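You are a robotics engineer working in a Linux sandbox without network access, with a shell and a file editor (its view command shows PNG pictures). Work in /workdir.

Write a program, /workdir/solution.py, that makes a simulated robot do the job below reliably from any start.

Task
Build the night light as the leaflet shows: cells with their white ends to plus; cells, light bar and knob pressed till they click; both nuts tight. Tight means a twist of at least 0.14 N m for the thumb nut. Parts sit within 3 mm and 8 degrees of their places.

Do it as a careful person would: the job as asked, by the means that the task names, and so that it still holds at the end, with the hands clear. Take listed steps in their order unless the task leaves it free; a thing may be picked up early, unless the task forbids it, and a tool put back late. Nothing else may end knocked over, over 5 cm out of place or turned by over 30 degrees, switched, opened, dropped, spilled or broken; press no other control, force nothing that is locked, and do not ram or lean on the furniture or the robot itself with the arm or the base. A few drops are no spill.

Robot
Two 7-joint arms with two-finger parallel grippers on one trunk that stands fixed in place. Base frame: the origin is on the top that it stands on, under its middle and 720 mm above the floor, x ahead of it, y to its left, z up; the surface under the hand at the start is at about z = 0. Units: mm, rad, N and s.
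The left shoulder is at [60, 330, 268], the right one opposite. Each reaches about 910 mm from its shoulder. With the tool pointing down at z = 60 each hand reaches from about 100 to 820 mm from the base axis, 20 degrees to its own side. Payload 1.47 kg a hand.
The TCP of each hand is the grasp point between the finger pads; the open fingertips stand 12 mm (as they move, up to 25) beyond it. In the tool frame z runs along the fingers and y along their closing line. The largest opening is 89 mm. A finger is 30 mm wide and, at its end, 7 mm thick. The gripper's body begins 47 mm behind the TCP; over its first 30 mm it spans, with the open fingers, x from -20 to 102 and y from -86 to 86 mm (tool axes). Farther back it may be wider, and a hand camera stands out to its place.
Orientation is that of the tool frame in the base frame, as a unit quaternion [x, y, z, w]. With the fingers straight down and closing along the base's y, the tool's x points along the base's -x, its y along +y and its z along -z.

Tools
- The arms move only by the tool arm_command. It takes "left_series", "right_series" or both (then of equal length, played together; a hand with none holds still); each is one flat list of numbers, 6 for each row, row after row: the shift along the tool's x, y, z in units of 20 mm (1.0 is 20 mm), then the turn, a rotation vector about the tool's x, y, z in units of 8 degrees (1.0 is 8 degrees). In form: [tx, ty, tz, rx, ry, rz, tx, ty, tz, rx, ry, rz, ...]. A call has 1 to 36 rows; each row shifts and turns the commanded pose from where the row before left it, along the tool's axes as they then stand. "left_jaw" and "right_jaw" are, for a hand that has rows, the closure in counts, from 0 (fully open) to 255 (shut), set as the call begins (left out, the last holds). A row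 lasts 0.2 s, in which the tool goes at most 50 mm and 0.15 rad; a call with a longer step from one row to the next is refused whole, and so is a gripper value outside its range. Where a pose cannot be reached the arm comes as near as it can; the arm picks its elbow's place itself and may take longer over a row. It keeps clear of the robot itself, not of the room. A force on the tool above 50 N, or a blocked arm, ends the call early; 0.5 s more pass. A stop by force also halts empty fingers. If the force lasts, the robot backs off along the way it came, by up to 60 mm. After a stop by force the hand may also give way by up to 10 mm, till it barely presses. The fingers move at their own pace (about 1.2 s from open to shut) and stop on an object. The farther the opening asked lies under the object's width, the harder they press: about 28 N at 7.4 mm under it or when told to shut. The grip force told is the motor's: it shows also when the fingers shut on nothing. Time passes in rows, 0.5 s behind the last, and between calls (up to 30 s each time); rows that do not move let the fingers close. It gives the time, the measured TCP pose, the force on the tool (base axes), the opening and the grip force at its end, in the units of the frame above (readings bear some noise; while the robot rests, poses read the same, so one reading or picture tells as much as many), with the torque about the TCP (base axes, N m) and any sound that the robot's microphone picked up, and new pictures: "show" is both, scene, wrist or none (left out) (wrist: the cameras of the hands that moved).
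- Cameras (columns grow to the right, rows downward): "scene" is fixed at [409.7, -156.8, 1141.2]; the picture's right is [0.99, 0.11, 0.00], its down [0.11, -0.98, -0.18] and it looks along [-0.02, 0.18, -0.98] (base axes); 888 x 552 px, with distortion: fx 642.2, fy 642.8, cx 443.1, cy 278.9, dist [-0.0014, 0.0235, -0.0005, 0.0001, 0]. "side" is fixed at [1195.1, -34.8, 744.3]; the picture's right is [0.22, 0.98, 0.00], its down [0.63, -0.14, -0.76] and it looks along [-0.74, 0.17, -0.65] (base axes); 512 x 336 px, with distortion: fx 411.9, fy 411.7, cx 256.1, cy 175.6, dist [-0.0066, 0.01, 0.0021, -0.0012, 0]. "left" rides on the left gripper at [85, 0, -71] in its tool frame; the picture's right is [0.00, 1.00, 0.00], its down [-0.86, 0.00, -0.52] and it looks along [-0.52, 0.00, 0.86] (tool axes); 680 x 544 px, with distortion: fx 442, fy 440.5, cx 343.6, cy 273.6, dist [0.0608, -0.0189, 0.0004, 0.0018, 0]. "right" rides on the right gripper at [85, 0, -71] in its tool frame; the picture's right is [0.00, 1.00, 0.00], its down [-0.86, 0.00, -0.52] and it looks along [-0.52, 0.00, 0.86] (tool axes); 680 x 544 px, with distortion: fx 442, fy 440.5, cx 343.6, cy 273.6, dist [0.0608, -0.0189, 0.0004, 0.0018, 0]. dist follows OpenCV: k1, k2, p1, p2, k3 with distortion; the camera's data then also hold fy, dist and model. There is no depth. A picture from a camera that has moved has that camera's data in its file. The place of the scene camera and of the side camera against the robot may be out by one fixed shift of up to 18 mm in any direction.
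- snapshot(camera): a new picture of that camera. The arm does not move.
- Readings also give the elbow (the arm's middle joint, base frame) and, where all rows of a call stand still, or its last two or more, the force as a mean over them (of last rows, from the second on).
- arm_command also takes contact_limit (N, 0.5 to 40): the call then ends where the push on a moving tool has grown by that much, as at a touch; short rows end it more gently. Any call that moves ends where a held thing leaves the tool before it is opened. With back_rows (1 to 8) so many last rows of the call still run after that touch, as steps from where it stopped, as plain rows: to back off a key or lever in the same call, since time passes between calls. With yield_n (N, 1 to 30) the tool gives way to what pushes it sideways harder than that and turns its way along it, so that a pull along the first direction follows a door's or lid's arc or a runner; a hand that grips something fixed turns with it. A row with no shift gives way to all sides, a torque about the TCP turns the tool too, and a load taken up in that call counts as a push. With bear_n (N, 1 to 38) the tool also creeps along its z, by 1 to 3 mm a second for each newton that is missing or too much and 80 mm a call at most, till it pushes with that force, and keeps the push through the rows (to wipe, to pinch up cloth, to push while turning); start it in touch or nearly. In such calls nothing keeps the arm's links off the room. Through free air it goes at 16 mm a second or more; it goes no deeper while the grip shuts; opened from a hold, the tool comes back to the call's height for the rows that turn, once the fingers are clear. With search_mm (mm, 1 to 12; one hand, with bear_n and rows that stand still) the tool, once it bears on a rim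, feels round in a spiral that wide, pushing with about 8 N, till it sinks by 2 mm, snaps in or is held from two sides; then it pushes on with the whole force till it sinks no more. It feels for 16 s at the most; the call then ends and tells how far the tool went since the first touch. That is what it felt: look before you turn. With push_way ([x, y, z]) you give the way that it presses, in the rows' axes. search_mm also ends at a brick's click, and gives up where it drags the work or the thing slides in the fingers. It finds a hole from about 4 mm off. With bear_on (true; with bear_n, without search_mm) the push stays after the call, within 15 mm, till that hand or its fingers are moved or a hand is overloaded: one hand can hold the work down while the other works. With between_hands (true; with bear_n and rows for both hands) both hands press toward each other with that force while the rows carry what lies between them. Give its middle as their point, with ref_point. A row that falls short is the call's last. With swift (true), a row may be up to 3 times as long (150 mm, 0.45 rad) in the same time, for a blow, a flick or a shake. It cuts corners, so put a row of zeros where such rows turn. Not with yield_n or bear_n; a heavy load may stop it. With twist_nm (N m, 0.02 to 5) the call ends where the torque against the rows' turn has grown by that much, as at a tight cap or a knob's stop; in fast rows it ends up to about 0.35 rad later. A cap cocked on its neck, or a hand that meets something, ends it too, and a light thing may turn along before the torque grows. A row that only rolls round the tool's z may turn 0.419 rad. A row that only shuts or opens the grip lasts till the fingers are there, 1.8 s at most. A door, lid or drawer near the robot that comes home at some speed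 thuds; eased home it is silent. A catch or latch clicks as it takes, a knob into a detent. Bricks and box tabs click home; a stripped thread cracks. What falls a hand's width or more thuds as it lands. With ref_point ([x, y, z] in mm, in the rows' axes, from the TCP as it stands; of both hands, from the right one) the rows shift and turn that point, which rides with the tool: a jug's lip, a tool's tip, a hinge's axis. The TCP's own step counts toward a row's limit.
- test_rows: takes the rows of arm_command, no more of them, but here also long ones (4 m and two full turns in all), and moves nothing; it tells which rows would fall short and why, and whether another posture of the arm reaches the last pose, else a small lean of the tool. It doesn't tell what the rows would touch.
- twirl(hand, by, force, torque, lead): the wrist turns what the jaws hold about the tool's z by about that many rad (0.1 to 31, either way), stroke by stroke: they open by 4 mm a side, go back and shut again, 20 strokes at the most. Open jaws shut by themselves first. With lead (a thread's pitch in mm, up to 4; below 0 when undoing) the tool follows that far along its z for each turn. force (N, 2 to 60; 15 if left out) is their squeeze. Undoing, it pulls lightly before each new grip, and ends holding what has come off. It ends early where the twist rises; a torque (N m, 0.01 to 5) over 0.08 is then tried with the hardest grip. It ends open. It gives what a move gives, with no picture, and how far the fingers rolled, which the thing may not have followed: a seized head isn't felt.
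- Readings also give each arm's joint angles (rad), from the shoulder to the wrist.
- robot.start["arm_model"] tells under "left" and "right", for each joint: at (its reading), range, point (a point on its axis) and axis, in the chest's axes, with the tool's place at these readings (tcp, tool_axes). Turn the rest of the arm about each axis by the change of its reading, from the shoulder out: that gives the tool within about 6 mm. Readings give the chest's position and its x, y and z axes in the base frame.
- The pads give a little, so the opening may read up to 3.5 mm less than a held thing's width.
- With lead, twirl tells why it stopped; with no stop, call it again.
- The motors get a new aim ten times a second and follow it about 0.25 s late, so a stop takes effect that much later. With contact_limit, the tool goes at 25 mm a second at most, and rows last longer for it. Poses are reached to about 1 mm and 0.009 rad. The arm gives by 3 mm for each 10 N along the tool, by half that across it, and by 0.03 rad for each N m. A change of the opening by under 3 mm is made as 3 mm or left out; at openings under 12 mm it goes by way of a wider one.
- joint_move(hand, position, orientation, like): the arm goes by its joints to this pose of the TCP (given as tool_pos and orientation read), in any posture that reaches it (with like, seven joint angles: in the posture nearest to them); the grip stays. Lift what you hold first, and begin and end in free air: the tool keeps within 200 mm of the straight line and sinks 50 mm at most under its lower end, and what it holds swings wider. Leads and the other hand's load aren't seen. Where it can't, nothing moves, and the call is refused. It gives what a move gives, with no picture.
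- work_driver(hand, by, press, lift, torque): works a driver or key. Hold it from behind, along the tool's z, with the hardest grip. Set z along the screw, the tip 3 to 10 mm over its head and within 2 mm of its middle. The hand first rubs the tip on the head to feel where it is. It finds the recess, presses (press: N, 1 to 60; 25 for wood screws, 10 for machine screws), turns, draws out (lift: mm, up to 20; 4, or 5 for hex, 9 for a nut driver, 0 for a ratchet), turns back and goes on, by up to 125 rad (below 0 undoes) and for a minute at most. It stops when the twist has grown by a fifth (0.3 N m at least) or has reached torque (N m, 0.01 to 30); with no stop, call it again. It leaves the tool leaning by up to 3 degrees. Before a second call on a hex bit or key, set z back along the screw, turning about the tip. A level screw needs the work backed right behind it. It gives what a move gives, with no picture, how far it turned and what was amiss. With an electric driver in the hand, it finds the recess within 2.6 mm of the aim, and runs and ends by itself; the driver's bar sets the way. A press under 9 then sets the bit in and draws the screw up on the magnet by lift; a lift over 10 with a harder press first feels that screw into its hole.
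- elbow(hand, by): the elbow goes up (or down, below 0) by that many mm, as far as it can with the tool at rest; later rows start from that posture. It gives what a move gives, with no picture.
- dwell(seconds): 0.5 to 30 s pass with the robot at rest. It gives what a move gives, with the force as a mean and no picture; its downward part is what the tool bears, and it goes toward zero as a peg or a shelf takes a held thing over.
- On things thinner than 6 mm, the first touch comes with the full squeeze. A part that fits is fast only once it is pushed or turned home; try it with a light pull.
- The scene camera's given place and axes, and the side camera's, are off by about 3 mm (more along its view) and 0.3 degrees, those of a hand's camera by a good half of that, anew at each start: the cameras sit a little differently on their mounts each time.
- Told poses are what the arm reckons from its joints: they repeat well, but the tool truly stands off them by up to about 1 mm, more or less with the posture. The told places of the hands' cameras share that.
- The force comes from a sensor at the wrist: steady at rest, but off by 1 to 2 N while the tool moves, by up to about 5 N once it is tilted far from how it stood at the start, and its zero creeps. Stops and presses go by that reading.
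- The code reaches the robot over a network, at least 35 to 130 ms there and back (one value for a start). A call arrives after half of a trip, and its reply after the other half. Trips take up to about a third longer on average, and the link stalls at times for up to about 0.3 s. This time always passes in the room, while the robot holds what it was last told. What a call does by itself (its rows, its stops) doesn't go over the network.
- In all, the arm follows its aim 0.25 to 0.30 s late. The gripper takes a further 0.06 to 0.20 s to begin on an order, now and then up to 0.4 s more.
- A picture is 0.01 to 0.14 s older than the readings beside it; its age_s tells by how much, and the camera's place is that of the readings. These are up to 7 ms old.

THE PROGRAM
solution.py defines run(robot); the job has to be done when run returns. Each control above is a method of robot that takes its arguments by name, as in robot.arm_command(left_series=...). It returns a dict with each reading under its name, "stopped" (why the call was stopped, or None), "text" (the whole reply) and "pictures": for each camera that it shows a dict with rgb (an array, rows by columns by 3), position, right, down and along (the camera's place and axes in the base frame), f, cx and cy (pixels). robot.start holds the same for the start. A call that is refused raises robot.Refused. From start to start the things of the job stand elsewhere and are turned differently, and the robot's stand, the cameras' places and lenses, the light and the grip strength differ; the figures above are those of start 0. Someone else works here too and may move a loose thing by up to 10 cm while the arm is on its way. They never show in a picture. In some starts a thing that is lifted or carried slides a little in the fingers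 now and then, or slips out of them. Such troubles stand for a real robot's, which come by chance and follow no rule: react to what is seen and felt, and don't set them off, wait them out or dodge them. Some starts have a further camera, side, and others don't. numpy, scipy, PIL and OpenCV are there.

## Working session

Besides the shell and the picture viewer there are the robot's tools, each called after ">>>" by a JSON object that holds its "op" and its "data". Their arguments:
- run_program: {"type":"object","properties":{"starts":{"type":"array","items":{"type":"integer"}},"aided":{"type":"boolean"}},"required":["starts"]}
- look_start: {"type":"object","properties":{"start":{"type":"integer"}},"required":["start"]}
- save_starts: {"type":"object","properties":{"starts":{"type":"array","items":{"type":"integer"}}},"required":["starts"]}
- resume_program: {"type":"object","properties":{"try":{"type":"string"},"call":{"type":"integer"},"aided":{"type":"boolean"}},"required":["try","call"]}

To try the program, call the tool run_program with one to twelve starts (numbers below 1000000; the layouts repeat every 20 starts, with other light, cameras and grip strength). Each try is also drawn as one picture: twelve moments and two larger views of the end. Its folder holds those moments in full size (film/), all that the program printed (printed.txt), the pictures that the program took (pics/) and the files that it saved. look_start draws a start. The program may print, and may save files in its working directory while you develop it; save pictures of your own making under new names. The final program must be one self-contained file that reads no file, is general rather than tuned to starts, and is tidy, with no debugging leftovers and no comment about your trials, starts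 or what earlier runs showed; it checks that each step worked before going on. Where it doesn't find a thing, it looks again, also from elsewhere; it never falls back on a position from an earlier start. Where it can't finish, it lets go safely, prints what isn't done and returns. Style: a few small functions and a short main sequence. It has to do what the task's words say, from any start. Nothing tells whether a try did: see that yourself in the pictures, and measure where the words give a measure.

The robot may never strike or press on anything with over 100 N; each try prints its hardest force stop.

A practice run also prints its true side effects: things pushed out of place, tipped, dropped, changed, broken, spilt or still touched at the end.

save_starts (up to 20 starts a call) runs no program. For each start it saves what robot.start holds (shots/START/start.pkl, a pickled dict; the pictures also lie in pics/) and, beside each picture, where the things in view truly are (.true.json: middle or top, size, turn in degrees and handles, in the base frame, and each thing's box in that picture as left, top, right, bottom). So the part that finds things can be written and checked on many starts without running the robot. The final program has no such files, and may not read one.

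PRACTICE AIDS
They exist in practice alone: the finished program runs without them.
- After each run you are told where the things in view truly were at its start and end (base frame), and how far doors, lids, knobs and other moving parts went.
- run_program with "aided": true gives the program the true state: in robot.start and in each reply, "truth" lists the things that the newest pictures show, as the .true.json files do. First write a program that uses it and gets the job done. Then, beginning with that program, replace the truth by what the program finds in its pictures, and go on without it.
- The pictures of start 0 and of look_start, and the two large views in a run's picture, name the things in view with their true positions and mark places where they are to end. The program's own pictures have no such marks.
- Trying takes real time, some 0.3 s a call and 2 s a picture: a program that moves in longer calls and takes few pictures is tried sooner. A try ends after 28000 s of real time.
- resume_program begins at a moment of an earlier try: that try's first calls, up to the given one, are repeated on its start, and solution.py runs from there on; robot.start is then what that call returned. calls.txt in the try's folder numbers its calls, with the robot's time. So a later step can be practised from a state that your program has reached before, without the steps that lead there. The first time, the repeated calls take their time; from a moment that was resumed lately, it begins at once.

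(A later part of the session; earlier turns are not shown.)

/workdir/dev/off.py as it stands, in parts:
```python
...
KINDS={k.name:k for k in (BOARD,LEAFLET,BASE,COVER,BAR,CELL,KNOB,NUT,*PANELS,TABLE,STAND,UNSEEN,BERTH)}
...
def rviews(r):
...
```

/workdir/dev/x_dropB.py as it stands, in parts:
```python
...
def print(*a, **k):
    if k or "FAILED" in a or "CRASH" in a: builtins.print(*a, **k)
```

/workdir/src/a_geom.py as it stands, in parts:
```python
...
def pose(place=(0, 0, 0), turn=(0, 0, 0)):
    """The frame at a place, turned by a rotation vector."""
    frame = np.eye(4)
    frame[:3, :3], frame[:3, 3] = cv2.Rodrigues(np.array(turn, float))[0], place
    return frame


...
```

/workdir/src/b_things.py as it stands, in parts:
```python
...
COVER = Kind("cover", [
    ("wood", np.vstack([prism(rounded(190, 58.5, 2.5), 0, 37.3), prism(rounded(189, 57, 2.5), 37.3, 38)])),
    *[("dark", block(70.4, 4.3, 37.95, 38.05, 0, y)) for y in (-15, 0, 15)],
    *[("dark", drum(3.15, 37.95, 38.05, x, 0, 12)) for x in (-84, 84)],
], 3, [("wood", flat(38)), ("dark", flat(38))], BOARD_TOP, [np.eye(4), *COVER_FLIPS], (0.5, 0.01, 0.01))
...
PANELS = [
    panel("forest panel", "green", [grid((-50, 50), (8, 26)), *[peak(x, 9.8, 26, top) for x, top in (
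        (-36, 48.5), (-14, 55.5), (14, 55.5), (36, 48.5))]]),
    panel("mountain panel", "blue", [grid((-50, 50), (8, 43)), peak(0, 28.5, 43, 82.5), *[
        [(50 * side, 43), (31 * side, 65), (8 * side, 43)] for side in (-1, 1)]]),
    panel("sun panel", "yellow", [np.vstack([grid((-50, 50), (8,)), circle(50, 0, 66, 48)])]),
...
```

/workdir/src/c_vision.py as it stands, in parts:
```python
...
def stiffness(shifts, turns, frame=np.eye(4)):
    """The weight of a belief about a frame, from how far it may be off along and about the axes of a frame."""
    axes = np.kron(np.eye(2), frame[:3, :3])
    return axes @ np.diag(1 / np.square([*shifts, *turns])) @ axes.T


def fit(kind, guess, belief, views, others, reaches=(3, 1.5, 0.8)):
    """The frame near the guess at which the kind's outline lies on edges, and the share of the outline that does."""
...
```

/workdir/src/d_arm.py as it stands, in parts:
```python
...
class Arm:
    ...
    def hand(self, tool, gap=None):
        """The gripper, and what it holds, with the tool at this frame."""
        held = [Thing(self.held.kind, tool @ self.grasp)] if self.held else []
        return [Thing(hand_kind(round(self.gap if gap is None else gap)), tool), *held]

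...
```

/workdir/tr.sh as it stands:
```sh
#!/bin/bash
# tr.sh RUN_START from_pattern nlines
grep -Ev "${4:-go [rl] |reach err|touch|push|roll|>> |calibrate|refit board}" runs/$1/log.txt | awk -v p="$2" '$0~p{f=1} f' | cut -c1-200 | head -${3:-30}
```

```bash
cd /workdir; ./tr.sh 034_start218 "DONE knob" 70 "calibrate|refit board"; cat dev/t218.py
```

```text
#540 1073s === DONE knob (10 cpu)
#541 1076s    go l [581 286 142] q [0.6 0.3 -0.6 2.0 0.2 0.9 -1.6] links 45
#543 1080s    go l [601 306 142] q [0.7 0.4 -0.7 1.9 0.3 1.0 -0.2] links 45
#544 1081s   refit forest panel n2 0.86 [580.5 304.0 37.9] yaw 89.8 lean 0.6
#544 1081s seat? forest panel inf miss [64.8 202.3 -39.8]
#544 1081s plan forest panel direct 0.6 left gap 17 grip [-0.0 -0.0 42.9] z [0.00 0.00 -1.00] tool z [0.01 0.00 -1.00]
#544 1081s plan forest panel passing inf 
#547 1087s    go l [580 304 98] q [0.6 0.4 -0.6 2.0 0.3 0.8 -1.7] links 43
#550 1090s    reach err [0.1 -0.4 0.3] l [580.3 303.6 79.3] gap 16.6 F [0.0 0.0 0.0] Mz 0.0
#551 1093s    touch False l [580.0 303.6 52.3] gap 16.6 F [-0.1 0.1 -0.4] Mz 0.0
#552 1095s picked forest panel last look 0.90 [580.3 304.0 37.8] yaw 89.8 lean 0.1 in tool [-0.5 0.0 14.5] gap 3.8 F [-0.2 0.0 -0.3]
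#556 1101s    go l [471 101 135] q [0.5 0.1 -0.0 2.2 0.0 0.8 -1.1] links 39
#557 1102s   held 0.57 in tool [-0.5 -0.1 14.5] turn [-0.0 0.0 -0.0] [470.4 101.6 120.9] yaw 89.9 lean 0.1
#557 1102s   refit base n1 0.94 [518.4 101.4 39.0] yaw 89.7 lean 0.0
#558 1103s    go l [515 101 119] q [0.5 0.3 -0.0 2.0 0.0 0.8 -1.1] links 37
#559 1104s   held 0.64 in tool [-0.4 -0.0 15.7] turn [-0.0 -0.0 -0.0] [515.4 101.6 103.4] yaw 89.9 lean 0.1
#559 1104s   refit base n2 0.93 [518.5 101.6 38.8] yaw 89.7 lean 0.0
#561 1106s    reach err [0.2 0.4 0.0] l [509.8 101.6 117.3] gap 3.8 F [0.0 0.0 0.0] Mz -0.01
#562 1108s     >> stopped in row 5 (left hand): the force on the tool changed by as much as was asked; the commanded pose now lies on the row's line, as far along as the tool got
#562 1108s    touch True l [509.4 101.2 112.7] gap 3.8 F [-1.3 -0.3 0.4] Mz 0.0
#563 1109s    tapped [-0.4 -0.0 27.1]
#564 1110s    reach err [0.0 -0.2 -0.3] l [515.6 101.0 122.4] gap 3.8 F [0.0 0.0 0.0] Mz 0.0
#565 1111s     >> stopped in row 4 (left hand): the force on the tool changed by as much as was asked; the commanded pose now lies on the row's line, as far along as the tool got
#565 1111s    touch True l [515.9 100.8 121.2] gap 3.8 F [0.0 0.5 0.6] Mz -0.01
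#566 1112s    push 4 l [515.5 101.1 121.1] gap 3.8 F [-0.6 -0.2 3.7] Mz 0.03
#567 1114s     >> stopped in row 3 (left hand): the force on the tool changed by as much as was asked; the commanded pose now lies on the row's line, as far along as the tool got
#567 1114s    touch True l [515.4 101.3 121.1] gap 3.8 F [0.4 0.0 0.8] Mz -0.01
#568 1115s    push 4 l [515.0 101.4 121.2] gap 3.8 F [0.5 0.5 3.8] Mz -0.01
#569 1116s     >> stopped in row 3 (left hand): the force on the tool changed by as much as was asked; the commanded pose now lies on the row's line, as far along as the tool got
#569 1116s    touch True l [514.7 101.5 121.2] gap 3.8 F [0.5 0.2 0.8] Mz 0.0
#570 1117s    push 4 l [514.5 102.2 121.1] gap 3.8 F [0.7 -0.7 3.1] Mz -0.01
#572 1120s    go l [471 101 148] q [0.5 0.1 0.0 2.2 0.0 0.9 -1.1] links 38
#573 1121s   held 0.65 in tool [-0.4 -0.0 15.7] turn [-0.0 -0.0 -0.0] [470.3 102.2 131.7] yaw 89.9 lean 0.1
#573 1121s   refit base n1 0.80 [512.1 101.9 38.9] yaw 90.0 lean 0.0
#574 1122s    go l [509 102 120] q [0.5 0.2 -0.0 2.1 0.0 0.8 -1.1] links 36
#575 1123s   held 0.65 in tool [-0.4 -0.0 15.7] turn [-0.0 -0.0 -0.0] [509.2 102.0 104.5] yaw 89.9 lean 0.1
#575 1123s   refit base n2 0.94 [512.2 101.9 38.8] yaw 89.9 lean 0.0
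#576 1124s !!! TROUBLE the arm fell short 
#578 1127s    go l [625 303 100] q [0.6 0.6 -0.6 1.8 0.4 0.9 -1.8] links 35
#579 1128s   held 0.69 in tool [-0.4 -0.0 16.5] turn [-0.0 -0.0 0.0] [625.1 303.8 83.6] yaw 90.0 lean 0.1
#579 1128s !!! TROUBLE the board is not where it was 
#580 1131s     >> stopped in row 11 (left hand): the force on the tool changed by as much as was asked; the commanded pose now lies on the row's line, as far along as the tool got
#580 1131s    touch True l [625.4 303.4 83.8] gap 3.8 F [-0.2 0.1 1.0] Mz 0.0
#582 1134s released
#583 1136s    go l [536 60 190] q [0.5 0.3 0.0 1.8 -0.0 1.1 -0.5] links 39
#586 1141s    go l [554 126 190] q [0.6 0.3 -0.3 1.8 0.1 1.1 0.9] links 45
#587 1142s   refit base n2 0.04 [514.0 100.4 39.0] yaw 90.3 lean 0.0
#587 1142s search base 0.43 [608.3 270.0 39.5] yaw 92.0 lean 0.0
#588 1146s    go l [657 270 190] q [0.7 0.6 -0.8 1.5 0.4 1.2 -0.2] links 35
#590 1150s    go l [608 221 190] q [0.5 0.3 -0.3 1.7 0.1 1.1 -1.5] links 37
#591 1150s   refit base n2 0.78 [608.4 270.2 39.1] yaw 92.1 lean 0.0
#592 1152s    go l [625 284 171] q [0.6 0.5 -0.7 1.7 0.3 1.1 -1.7] links 43
#594 1155s    go l [646 304 171] q [0.6 0.5 -0.7 1.6 0.4 1.1 -0.2] links 36
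#595 1156s   refit base n2 0.81 [608.1 270.2 38.9] yaw 92.1 lean 0.0
#595 1156s   refit forest panel n2 0.65 [625.0 306.5 37.4] yaw 90.3 lean 3.5
#595 1156s seat? forest panel inf miss [19.8 36.4 -40.3]
#595 1156s plan forest panel direct inf 
#595 1156s plan forest panel passing inf 
#595 1156s plan forest panel detour inf 
#595 1156s plan forest panel detour inf 
#595 1156s !!! TROUBLE no grip was found for the forest panel 
#596 1158s    go l [657 270 190] q [0.7 0.6 -0.8 1.5 0.4 1.2 -0.2] links 35
#598 1161s    go l [608 319 190] q [0.6 0.4 -0.7 1.8 0.2 1.1 1.4] links 45
#599 1162s   refit base n2 0.78 [607.9 270.1 38.6] yaw 92.1 lean 0.0
#600 1164s    go l [635 324 141] q [0.6 0.5 -0.7 1.7 0.4 1.0 0.8] links 36
#602 1168s    go l [607 317 141] q [0.6 0.4 -0.7 1.8 0.3 1.0 2.4] links 45
#603 1169s   refit base n2 0.69 [607.8 270.1 39.1] yaw 92.1 lean 0.0
#603 1169s   refit forest panel n2 0.37 [624.9 305.7 42.1] yaw 90.4 lean 0.7
#604 1174s    go l [650 246 190] q [0.7 0.6 -0.7 1.5 0.4 1.2 -0.6] links 38
#606 1177s    go l [609 272 197] q [0.5 0.2 -0.4 1.9 -0.2 0.9 1.4] links 40
from off import *
ims=[]
for r,pick in (('034_start212',None),('034_start218',None)):
    V=[v for v in rviews(r) if v.d['held'] and 'forest' in v.d['held'][0]]
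    for v in V[:(2 if '212' in r else 5)]:
        im=cv2.convertScaleAbs(cv2.resize(v.rgb[130:544,290:400,::-1],None,fx=2.2,fy=2.2,interpolation=cv2.INTER_CUBIC),alpha=1.6); cv2.putText(im,r[-3:]+' '+str(v.call),(5,30),0,.8,(0,0,255),2); ims.append(im)
sheet_of(ims,7)
```

```bash
cd /workdir; grep -h "held " runs/0{2[4-9],3[0-4]}_*/log.txt | awk '{print $4}' | sort -n | awk '{a[NR]=$1} END{print NR, a[1],a[5],a[10],a[20],a[40],a[int(NR/2)]}'; grep -H "tapped" runs/0{2[6-9],3[0-4]}_*/log.txt | wc -l; cat dev/r9.py
```

```text
459 [4.712, stopped stopped 0.16 0.40 0.78
88
from off import *
# r9.py kind cols RUN:call ... : overlays round a kind, pose from the following view
name,cols=sys.argv[1],int(sys.argv[2]); ims=[]
for a in sys.argv[3:]:
    r,calls=a.split(':'); vs=rviews(r)
    for c in map(int,calls.split(',')):
        i=int(np.argmin([abs(v.call-c) for v in vs])); v=vs[i]; T=vs[min(i+1,len(vs)-1)].things
        t=min([t for t in T+v.hand[1:] if name in t.kind.name],key=lambda t:norm(v.project(t.middle)[0]-(340,270)))
        ims.append(crop(v,t,T,t.kind.radius*1.4+15,1400//cols,1.1)); cv2.putText(ims[-1],f"{r[9:]}#{v.call}",(2,12),0,.45,(0,0,255))
sheet_of(ims,cols)
```

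```bash
cd /workdir/dev; cat > s1.py <<'EOF'
from off import *
# support of held panels for several slides
runs=sys.argv[1:] 
for r in runs:
    try: V=rviews(r)
    except Exception as e: continue
    last=None
    for v in V:
        if not v.d['held']: last=None; continue
        kind=KINDS[v.d['held'][0]]
        if kind not in (*PANELS,COVER): continue
        if last is None or last[0] is not kind: last=(kind,v.d['held'][1])
        grasp=last[1]; v.hand.pop(); tool=v.hand[0].frame
        along,pitch=(0.15,0.004) if kind in PANELS else (3,.03)
        belief=stiffness((along,.4,2),(.005,pitch,.004),tool); out=[]
        for slide in range(0,42,6):
            F,s=fit(kind,tool@pose((0,0,slide))@grasp,belief,[v],[],(4,2.5,1.5,.8))
            out.append((s,(inv(tool)@F-grasp)[2,3]))
        b=max(out)
        print(r[4:],v.call,kind.name[:3],'**' if b[1]>4 else '  ',' '.join(f'{s:.2f}@{z:.0f}' for s,z in out))
EOF
python s1.py 034_start218 034_start212 034_start213 034_start217
```

```text
start218 212 cov    0.72@-0 0.71@-0 0.71@0 0.16@20 0.12@25 0.06@28 0.07@33
start218 214 cov    0.78@-0 0.78@-0 0.78@0 0.18@20 0.11@25 0.10@29 0.06@33
start218 557 for ** 0.57@0 0.72@6 0.84@13 0.82@16 0.66@24 0.55@30 0.51@36
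start218 559 for ** 0.64@1 0.69@6 0.77@12 0.84@19 0.80@22 0.64@30 0.56@36
start218 573 for ** 0.65@1 0.70@6 0.78@12 0.84@19 0.81@22 0.65@30 0.56@36
start218 575 for ** 0.65@1 0.70@6 0.78@12 0.84@19 0.81@21 0.63@30 0.55@36
start218 579 for ** 0.66@1 0.74@7 0.78@12 0.78@18 0.80@22 0.62@30 0.53@36
start212 208 cov    0.68@0 0.68@0 0.67@0 0.13@19 0.13@23 0.04@29 0.03@34
start212 210 cov    0.75@0 0.75@0 0.74@0 0.13@19 0.14@23 0.06@30 0.03@36
start212 539 for    0.86@0 0.74@5 0.60@11 0.53@18 0.50@24 0.49@30 0.49@34
start212 541 for    0.84@-0 0.73@5 0.57@11 0.51@18 0.48@24 0.46@30 0.45@34
start212 568 mou    0.86@-1 0.74@5 0.67@12 0.62@18 0.59@24 0.59@30 0.56@36
start212 570 mou    0.84@-1 0.71@5 0.63@12 0.59@18 0.57@24 0.57@30 0.55@36
start212 598 sun    0.84@-0 0.77@5 0.66@11 0.55@17 0.45@24 0.43@30 0.44@35
start212 600 sun    0.86@-0 0.76@5 0.64@11 0.53@17 0.43@24 0.43@30 0.42@35
start213 216 cov    0.66@0 0.66@0 0.65@0 0.07@19 0.11@24 0.06@30 0.05@35
start213 218 cov    0.74@0 0.74@0 0.73@0 0.16@20 0.14@24 0.09@30 0.07@34
start213 228 cov    0.62@-0 0.62@-0 0.61@0 0.08@20 0.13@24 0.07@29 0.05@35
start213 230 cov    0.71@-0 0.71@-0 0.71@0 0.14@20 0.14@24 0.09@29 0.07@34
start213 569 for    0.82@-1 0.68@6 0.52@12 0.41@18 0.40@24 0.42@30 0.37@36
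start213 571 for    0.83@-1 0.68@5 0.50@12 0.40@18 0.38@24 0.39@30 0.33@36
start213 598 mou    0.81@-1 0.72@5 0.65@11 0.57@17 0.50@24 0.44@30 0.40@36
start213 600 mou    0.78@-1 0.67@5 0.56@11 0.50@18 0.45@24 0.41@30 0.38@36
start213 629 sun    0.91@-0 0.79@5 0.72@11 0.64@17 0.60@23 0.55@30 0.52@36
start213 631 sun    0.90@-0 0.77@5 0.69@11 0.61@17 0.55@24 0.53@30 0.50@36
start217 282 cov    0.67@-0 0.67@-0 0.66@-0 0.14@22 0.14@23 0.09@29 0.05@34
start217 284 cov    0.74@-0 0.74@-0 0.74@-0 0.14@21 0.15@23 0.09@29 0.05@34
start217 669 for    0.87@-0 0.71@6 0.51@12 0.42@18 0.34@24 0.34@30 0.32@34
start217 671 for    0.87@-0 0.71@6 0.52@12 0.41@18 0.34@24 0.32@30 0.28@34
start217 699 mou    0.84@-1 0.70@5 0.63@11 0.53@17 0.44@23 0.36@29 0.34@36
start217 701 mou    0.82@-1 0.65@5 0.59@11 0.48@17 0.40@23 0.32@29 0.27@36
start217 727 sun    0.92@0 0.80@5 0.73@11 0.66@17 0.59@23 0.55@29 0.52@35
start217 729 sun    0.91@0 0.79@5 0.72@11 0.64@17 0.57@23 0.53@29 0.51@36
```

```bash
cd /workdir; grep -h "tapped" runs/0{2[4-9],3[0-4]}_*/log.txt | awk '{print $NF}' | tr -d ']' | sort -n | awk '{printf "%s ", $1}'; echo; ./tr.sh 034_start217 "DONE knob" 45; grep "search forest" runs/034_start217/log.txt
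```

```text
13.8 14.1 14.5 14.5 14.5 14.6 14.6 14.7 14.8 14.9 15.1 15.2 15.3 15.3 15.4 15.6 15.7 15.7 16.1 20.2 20.5 24.7 24.8 24.9 24.9 27.1 29.3 47.7 48.1 48.3 48.4 48.6 48.6 48.7 48.8 48.8 48.9 49.0 49.0 49.0 49.1 49.1 49.2 49.2 49.3 49.5 49.9 50.0 50.0 50.7 50.7 50.8 50.8 50.9 51.0 51.0 51.0 51.1 51.1 53.6 54.4 54.4 54.6 54.6 54.7 54.7 54.8 54.9 55.0 55.2 55.3 55.4 55.5 55.6 55.6 55.7 55.8 55.8 55.9 55.9 55.9 56.0 56.0 56.0 56.1 56.1 56.2 56.5 
#627 1200s === DONE knob (4 cpu)
#631 1211s   refit forest panel n2 0.77 [631.9 34.5 2.9] yaw 39.8 lean 95.2
#631 1211s seat? forest panel inf miss [194.7 43.1 -75.2]
#631 1211s plan forest panel direct inf 
#631 1211s plan forest panel passing inf 
#631 1211s plan forest panel detour inf 
#631 1211s plan forest panel detour inf 
#631 1211s !!! TROUBLE the forest panel is out of reach 
#635 1217s   refit base n2 0.86 [439.5 -10.6 39.7] yaw 44.1 lean 0.0
#639 1227s   refit forest panel n2 0.83 [632.9 35.5 2.9] yaw 39.4 lean 95.2
#639 1227s seat? forest panel inf miss [195.4 44.0 -75.5]
#639 1227s plan forest panel direct inf 
#639 1227s plan forest panel passing inf 
#639 1227s plan forest panel detour inf 
#639 1227s plan forest panel detour inf 
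#639 1227s !!! TROUBLE the forest panel is out of reach 
#644 1235s   refit base n2 0.82 [439.4 -10.4 39.6] yaw 44.0 lean 0.0
#649 1250s   refit forest panel n2 0.00 [632.9 35.5 2.9] yaw 39.4 lean 95.2
#649 1250s search forest panel 0.70 [626.7 88.6 37.9] yaw 44.9 lean 0.2
#653 1260s   refit forest panel n2 0.63 [626.6 88.6 38.2] yaw 44.7 lean 0.6
#653 1260s seat? forest panel inf miss [189.2 97.0 -40.2]
#653 1260s plan forest panel direct 2.4 left gap 17 grip [0.0 0.0 42.9] z [0.00 -0.00 -1.00] tool z [0.01 -0.01 -1.00]
#653 1260s plan forest panel passing inf 
#663 1275s picked forest panel last look 0.84 [626.4 88.6 38.2] yaw 45.0 lean 0.7 in tool [-0.2 0.0 14.4] gap 3.8 F [-0.4 0.2 0.1]
#669 1284s   held 0.87 in tool [-0.2 0.0 14.4] turn [0.1 -0.0 -0.0] [406.1 24.3 121.2] yaw 44.1 lean 0.1
#669 1284s   refit base n1 0.91 [438.8 -10.8 39.2] yaw 43.8 lean 0.0
#671 1286s   held 0.87 in tool [-0.2 0.0 14.4] turn [0.1 -0.0 -0.0] [437.0 -9.1 104.7] yaw 44.1 lean 0.1
#671 1286s   refit base n2 0.87 [439.0 -11.1 38.8] yaw 43.9 lean 0.0
#674 1291s    tapped [-0.2 0.0 14.9]
#679 1299s released
#684 1306s   refit base n2 0.72 [439.3 -11.0 39.7] yaw 44.0 lean 0.0
#684 1306s   refit forest panel n2 0.84 [437.1 -9.1 78.2] yaw 44.1 lean 0.2
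#684 1306s seat? forest panel -0.3 miss [-0.2 -0.1 -0.3]
#684 1306s === DONE forest panel (18 cpu)
#688 1315s   refit mountain panel n2 0.70 [566.5 148.3 51.8] yaw 44.6 lean 0.1
#688 1315s seat? mountain panel inf miss [139.7 146.5 -40.2]
#688 1315s plan mountain panel direct 2.5 left gap 17 grip [0.0 0.0 89.9] z [0.00 -0.00 -1.00] tool z [0.00 -0.00 -1.00]
#688 1315s plan mountain panel passing inf 
#694 1329s picked mountain panel last look 0.89 [566.2 148.2 51.9] yaw 45.0 lean 0.5 in tool [0.1 0.0 48.5] gap 3.8 F [-0.5 0.3 -0.1]
#699 1337s   held 0.84 in tool [0.2 0.1 48.0] turn [0.0 -0.0 0.0] [396.2 34.5 136.1] yaw 43.8 lean 0.2
#699 1337s   refit base n1 0.76 [439.0 -10.9 39.3] yaw 44.0 lean 0.0
#701 1339s   held 0.82 in tool [0.2 0.1 47.9] turn [0.0 -0.0 0.0] [426.3 2.0 119.0] yaw 43.8 lean 0.2
#701 1339s   refit base n2 0.84 [439.1 -10.9 39.4] yaw 43.9 lean 0.0
#704 1344s    tapped [0.2 0.1 48.8]
#708 1351s released
#16 26s search forest panel 0.44 [231.7 -292.1 68.7] yaw 174.2 lean 89.4 (4 cpu)
#26 72s search forest panel 0.22 [265.6 -268.3 100.6] yaw 44.6 lean 83.7 (3 cpu)
#38 95s search forest panel 0.64 [631.8 32.1 2.7] yaw 39.6 lean 95.2 (5 cpu)
#649 1250s search forest panel 0.70 [626.7 88.6 37.9] yaw 44.9 lean 0.2
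```

```bash
cd /workdir/dev; python r9.py forest 4 034_start217:628,630,637,639; ls ../v/a.png
```

```text
../v/a.png
```

View /workdir/v/a.png

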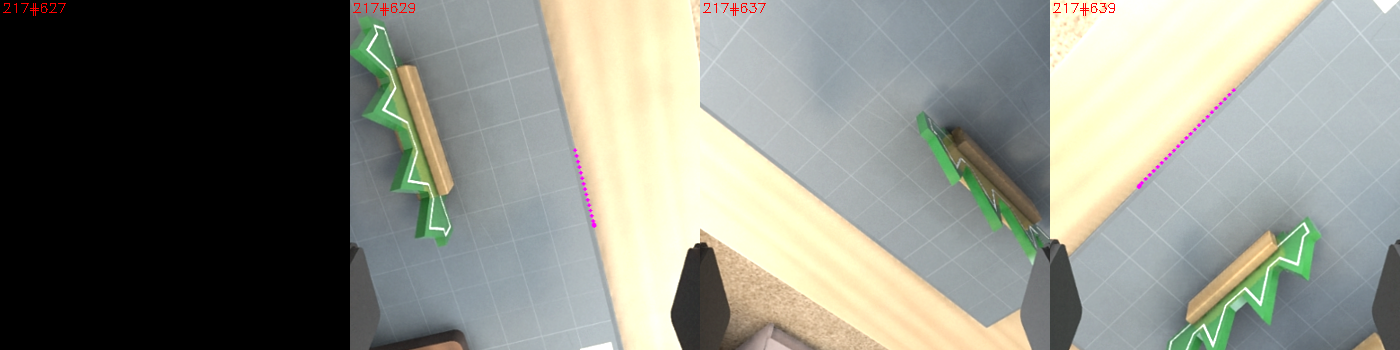

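```bash
cd /workdir; ./tr.sh 034_start217 "calibrate" 48 "reach err|touch|push|roll|>> |refit board|go [rl] "
```

```text
#9 18s calibrate [-1.56 1.88 2.50] 0.81
#16 26s calibrate [1.03 -0.07 -0.36] 0.86
#16 26s search board 0.58 [418.6 7.0 12.8] yaw 45.1 lean 0.0
#16 26s search leaflet 0.66 [273.1 295.0 133.7] yaw 42.3 lean 0.0
#16 26s search base 0.77 [439.7 -13.8 38.7] yaw 45.1 lean 0.0
#16 26s search cover 0.91 [338.3 61.8 29.0] yaw 32.6 lean 0.3 (4 cpu)
#16 26s search forest panel 0.44 [231.7 -292.1 68.7] yaw 174.2 lean 89.4 (4 cpu)
#16 26s search mountain panel 0.91 [566.7 148.9 51.4] yaw 44.9 lean 0.4
#16 26s search sun panel 0.88 [505.2 210.1 68.2] yaw 45.1 lean 1.3
#16 26s search light bar 0.69 [419.0 -224.4 14.6] yaw -99.3 lean 9.1 (4 cpu)
#16 26s search thumb nut 0.87 [255.9 -85.2 29.2] yaw 0.5 lean 0.1 (5 cpu)
#16 26s search thumb nut 0.82 [210.2 -131.1 29.0] yaw 1.0 lean 0.0 (5 cpu)
#16 26s search cell 0.86 [463.5 -156.5 16.7] yaw 135.3 lean 3.0
#16 26s search cell 0.29 [554.9 -69.8 13.7] yaw 53.0 lean 19.3
#16 26s search knob 0.48 [278.2 -151.3 15.8] yaw -0.7 lean 22.1
#20 62s   refit base n2 0.73 [439.4 -13.4 39.4] yaw 45.0 lean 0.0
#26 72s   refit forest panel n2 0.06 [232.8 -294.4 68.7] yaw 167.6 lean 89.4
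#26 72s search forest panel 0.22 [265.6 -268.3 100.6] yaw 44.6 lean 83.7 (3 cpu)
#38 95s search forest panel 0.64 [631.8 32.1 2.7] yaw 39.6 lean 95.2 (5 cpu)
#42 111s   refit forest panel n2 0.70 [630.5 33.0 2.8] yaw 40.0 lean 95.2
#47 118s   refit cell n2 0.23 [560.3 -69.7 25.5] yaw -134.9 lean 3.3
#47 118s search cell 0.56 [412.0 33.0 24.8] yaw -121.6 lean 8.9
#53 128s   refit base n2 0.76 [439.0 -13.6 39.2] yaw 45.0 lean 0.0
#53 128s   refit cell n2 0.28 [411.5 34.3 22.6] yaw -134.6 lean 3.3
#65 147s search cell 0.91 [216.5 -313.1 6.0] yaw -3.6 lean 0.3
#72 159s   refit cell n2 0.85 [215.9 -311.8 8.5] yaw -3.0 lean 2.0
#77 166s   refit knob n2 0.77 [277.3 -152.3 17.7] yaw -2.5 lean 0.8
#83 174s   refit light bar n2 0.90 [418.0 -224.6 13.3] yaw -100.1 lean 4.6
#83 174s   refit cell n2 0.92 [463.0 -156.6 17.5] yaw 135.1 lean 2.4
#83 174s seat? cell inf miss [15.8 -176.5 -13.7]
#83 174s plan cell direct 9.0 left gap 21 grip [-12.0 -0.0 28.7] z [0.00 0.00 -1.00] tool z [-0.10 -0.11 -0.99]
#83 174s plan cell detour 0.4 left gap 62 grip [0.0 0.0 26.4] z [-0.00 -0.00 -1.00] tool z [0.00 -0.00 -1.00]
#83 174s plan cell detour 0.4 left gap 62 grip [0.0 0.0 26.4] z [-0.00 -0.00 -1.00] tool z [0.00 -0.00 -1.00]
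#89 187s picked cell last look 0.86 [462.7 -156.7 17.6] yaw 135.0 lean 0.1 in tool [-0.2 0.0 19.6] gap 48.6 F [-0.2 0.2 0.4]
#102 205s released
#107 212s   refit cell n2 0.92 [217.7 -36.6 17.3] yaw 179.9 lean 3.8
#107 212s seat? cell inf miss [-229.4 -56.6 -13.9]
#107 212s plan cell direct 0.8 left gap 27 grip [-0.0 -0.0 28.7] z [0.00 0.00 -1.00] tool z [0.01 -0.00 -1.00]
#114 222s picked cell last look 0.88 [217.6 -36.7 17.4] yaw 179.9 lean 0.5 in tool [0.2 0.0 21.6] gap 13.4 F [-0.1 -0.3 -0.1]
#120 232s   held 0.74 in tool [0.5 -0.1 21.3] turn [-0.0 0.1 -0.0] [415.0 51.8 74.4] yaw 44.8 lean 0.2
#120 232s   refit base n1 0.66 [439.4 -13.7 39.0] yaw 44.9 lean 0.0
#122 234s   held 0.74 in tool [0.6 -0.0 21.2] turn [-0.0 0.1 0.0] [447.7 20.2 57.6] yaw 44.8 lean 0.1
#122 234s   refit base n2 0.70 [439.5 -13.6 38.8] yaw 44.9 lean 0.0
#129 244s released
#134 251s   refit base n2 0.75 [440.7 -12.1 39.3] yaw 44.6 lean 0.0
#134 251s   refit cell n2 0.91 [449.1 20.6 37.3] yaw 44.9 lean 2.9
#134 251s seat? cell 6.0 miss [0.0 -0.8 6.0]
#150 276s   refit base n2 0.73 [440.6 -12.0 39.2] yaw 44.6 lean 0.0
```

```bash
cd /workdir; grep -n -B8 -A14 "REFUSED" runs/034_start214/log.txt | cut -c1-260; grep -c REFUSED runs/0{2[4-9],3[0-4]}_*/log.txt | grep -v ":0"; grep -h "TROUBLE" runs/0{2[6-9],3[0-4]}_*/log.txt | cut -d' ' -f5- | sort | uniq -c | sort -rn; cat runs/033_*/printed.txt | sort | uniq -c
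```

```text
396-#464 955s seat? knob inf miss [-355.8 -26.9 -20.5]
397-#464 955s plan knob direct inf 
398-#464 955s plan knob detour 16.6 left gap 34 grip [-22.7 -0.0 6.4] z [0.91 0.00 0.42] tool z [-0.29 0.31 -0.90]
399-#464 955s plan knob detour 16.6 left gap 34 grip [-22.7 -0.0 6.4] z [0.91 0.00 0.42] tool z [-0.29 0.31 -0.90]
400-#466 964s    go l [116 -79 74] q [1.3 0.3 -0.0 2.1 0.2 1.1 -2.8] links 45
401-#470 968s    reach err [-0.1 -0.2 0.5] l [107.8 -69.8 47.8] gap 34.4 F [0.0 0.0 0.0] Mz 0.01
402-#471 971s    touch False l [103.2 -64.6 32.8] gap 34.4 F [0.1 0.0 0.1] Mz 0.01
403-#472 972s picked knob last look 0.46 [101.8 -63.0 10.3] yaw -46.1 lean 89.1 in tool [-7.7 0.0 21.4] gap 21.6 F [0.2 0.2 0.4]
404:#476 977s REFUSED joint_move it found no way there; nothing moved
405-#476 977s !!! TROUBLE the arm found no way 
406-#477 978s    go l [103 -65 68] q [1.3 0.3 0.0 2.1 0.2 1.1 -2.7] links 45
407-#481 982s    reach err [-0.7 0.1 -0.1] l [102.4 -64.6 50.7] gap 21.6 F [0.0 0.0 0.0] Mz 0.0
408-#482 985s     >> stopped in row 11 (left hand): the force on the tool changed by as much as was asked; the commanded pose now lies on the row's line, as far along as the tool got
409-#482 985s    touch True l [103.3 -64.5 32.9] gap 21.6 F [0.1 0.2 0.9] Mz 0.03
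410-#484 988s released
411-#486 991s    go l [388 -14 189] q [0.8 0.1 -0.0 2.1 0.0 1.0 -2.3] links 45
412-#489 996s    go l [436 -63 189] q [0.8 0.3 0.0 1.8 0.0 1.1 -0.8] links 45
413-#490 997s   refit board n2 0.66 [417.4 7.5 13.1] yaw 44.7 lean 0.0
414-#490 997s   refit base n2 0.72 [436.8 -14.5 38.8] yaw 43.5 lean 0.0
415-#492 1001s    go l [119 -73 77] q [1.2 0.2 0.1 2.3 0.2 0.9 0.6] links 45
416-#494 1005s    go l [140 4 208] q [1.5 -0.5 -0.2 2.5 -0.1 1.1 2.5] links 38
417-#495 1006s   refit board n2 0.64 [418.5 5.5 13.7] yaw 44.8 lean 0.0
418-#495 1006s   refit knob n2 0.73 [101.6 -62.7 10.4] yaw -48.6 lean 97.1
runs/029_start174/log.txt:1
runs/034_start214/log.txt:1
      6 the light bar is not where it was 
      5 the cell was not found 
      5 the cell slipped out of the fingers 
      5 no grip was found for the forest panel 
      2 the thumb nut slipped out of the fingers 
      2 the light bar slipped out of the fingers 
      2 the forest panel is out of reach 
      2 the cover is not where it was 
      2 the arm found no way 
      2 the arm fell short 
      1 the leaflet is not standing and may be lying on parts that do not show 
      1 the knob was not found 
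      1 the knob slipped out of the fingers 
      1 the forest panel does not go in 
      1 the forest panel could not be put in its place 
      1 the cell is not where it was 
      1 the cell could not be put in its place 
      1 the board is not where it was 
      1 the base was not found 
      1 the base is not where it was 
      1 no grip was found for the light bar 
      1 the base was not found; not done: cell, cell, light bar, cover, thumb nut, thumb nut, knob, forest panel, mountain panel, sun panel
      1 the cell slipped out of the fingers
      1 the cell was not caught
      1 the cover is not where it was
      1 the forest panel slipped out of the fingers
      1 the sun panel slipped out of the fingers
      1 there is no free spot
```

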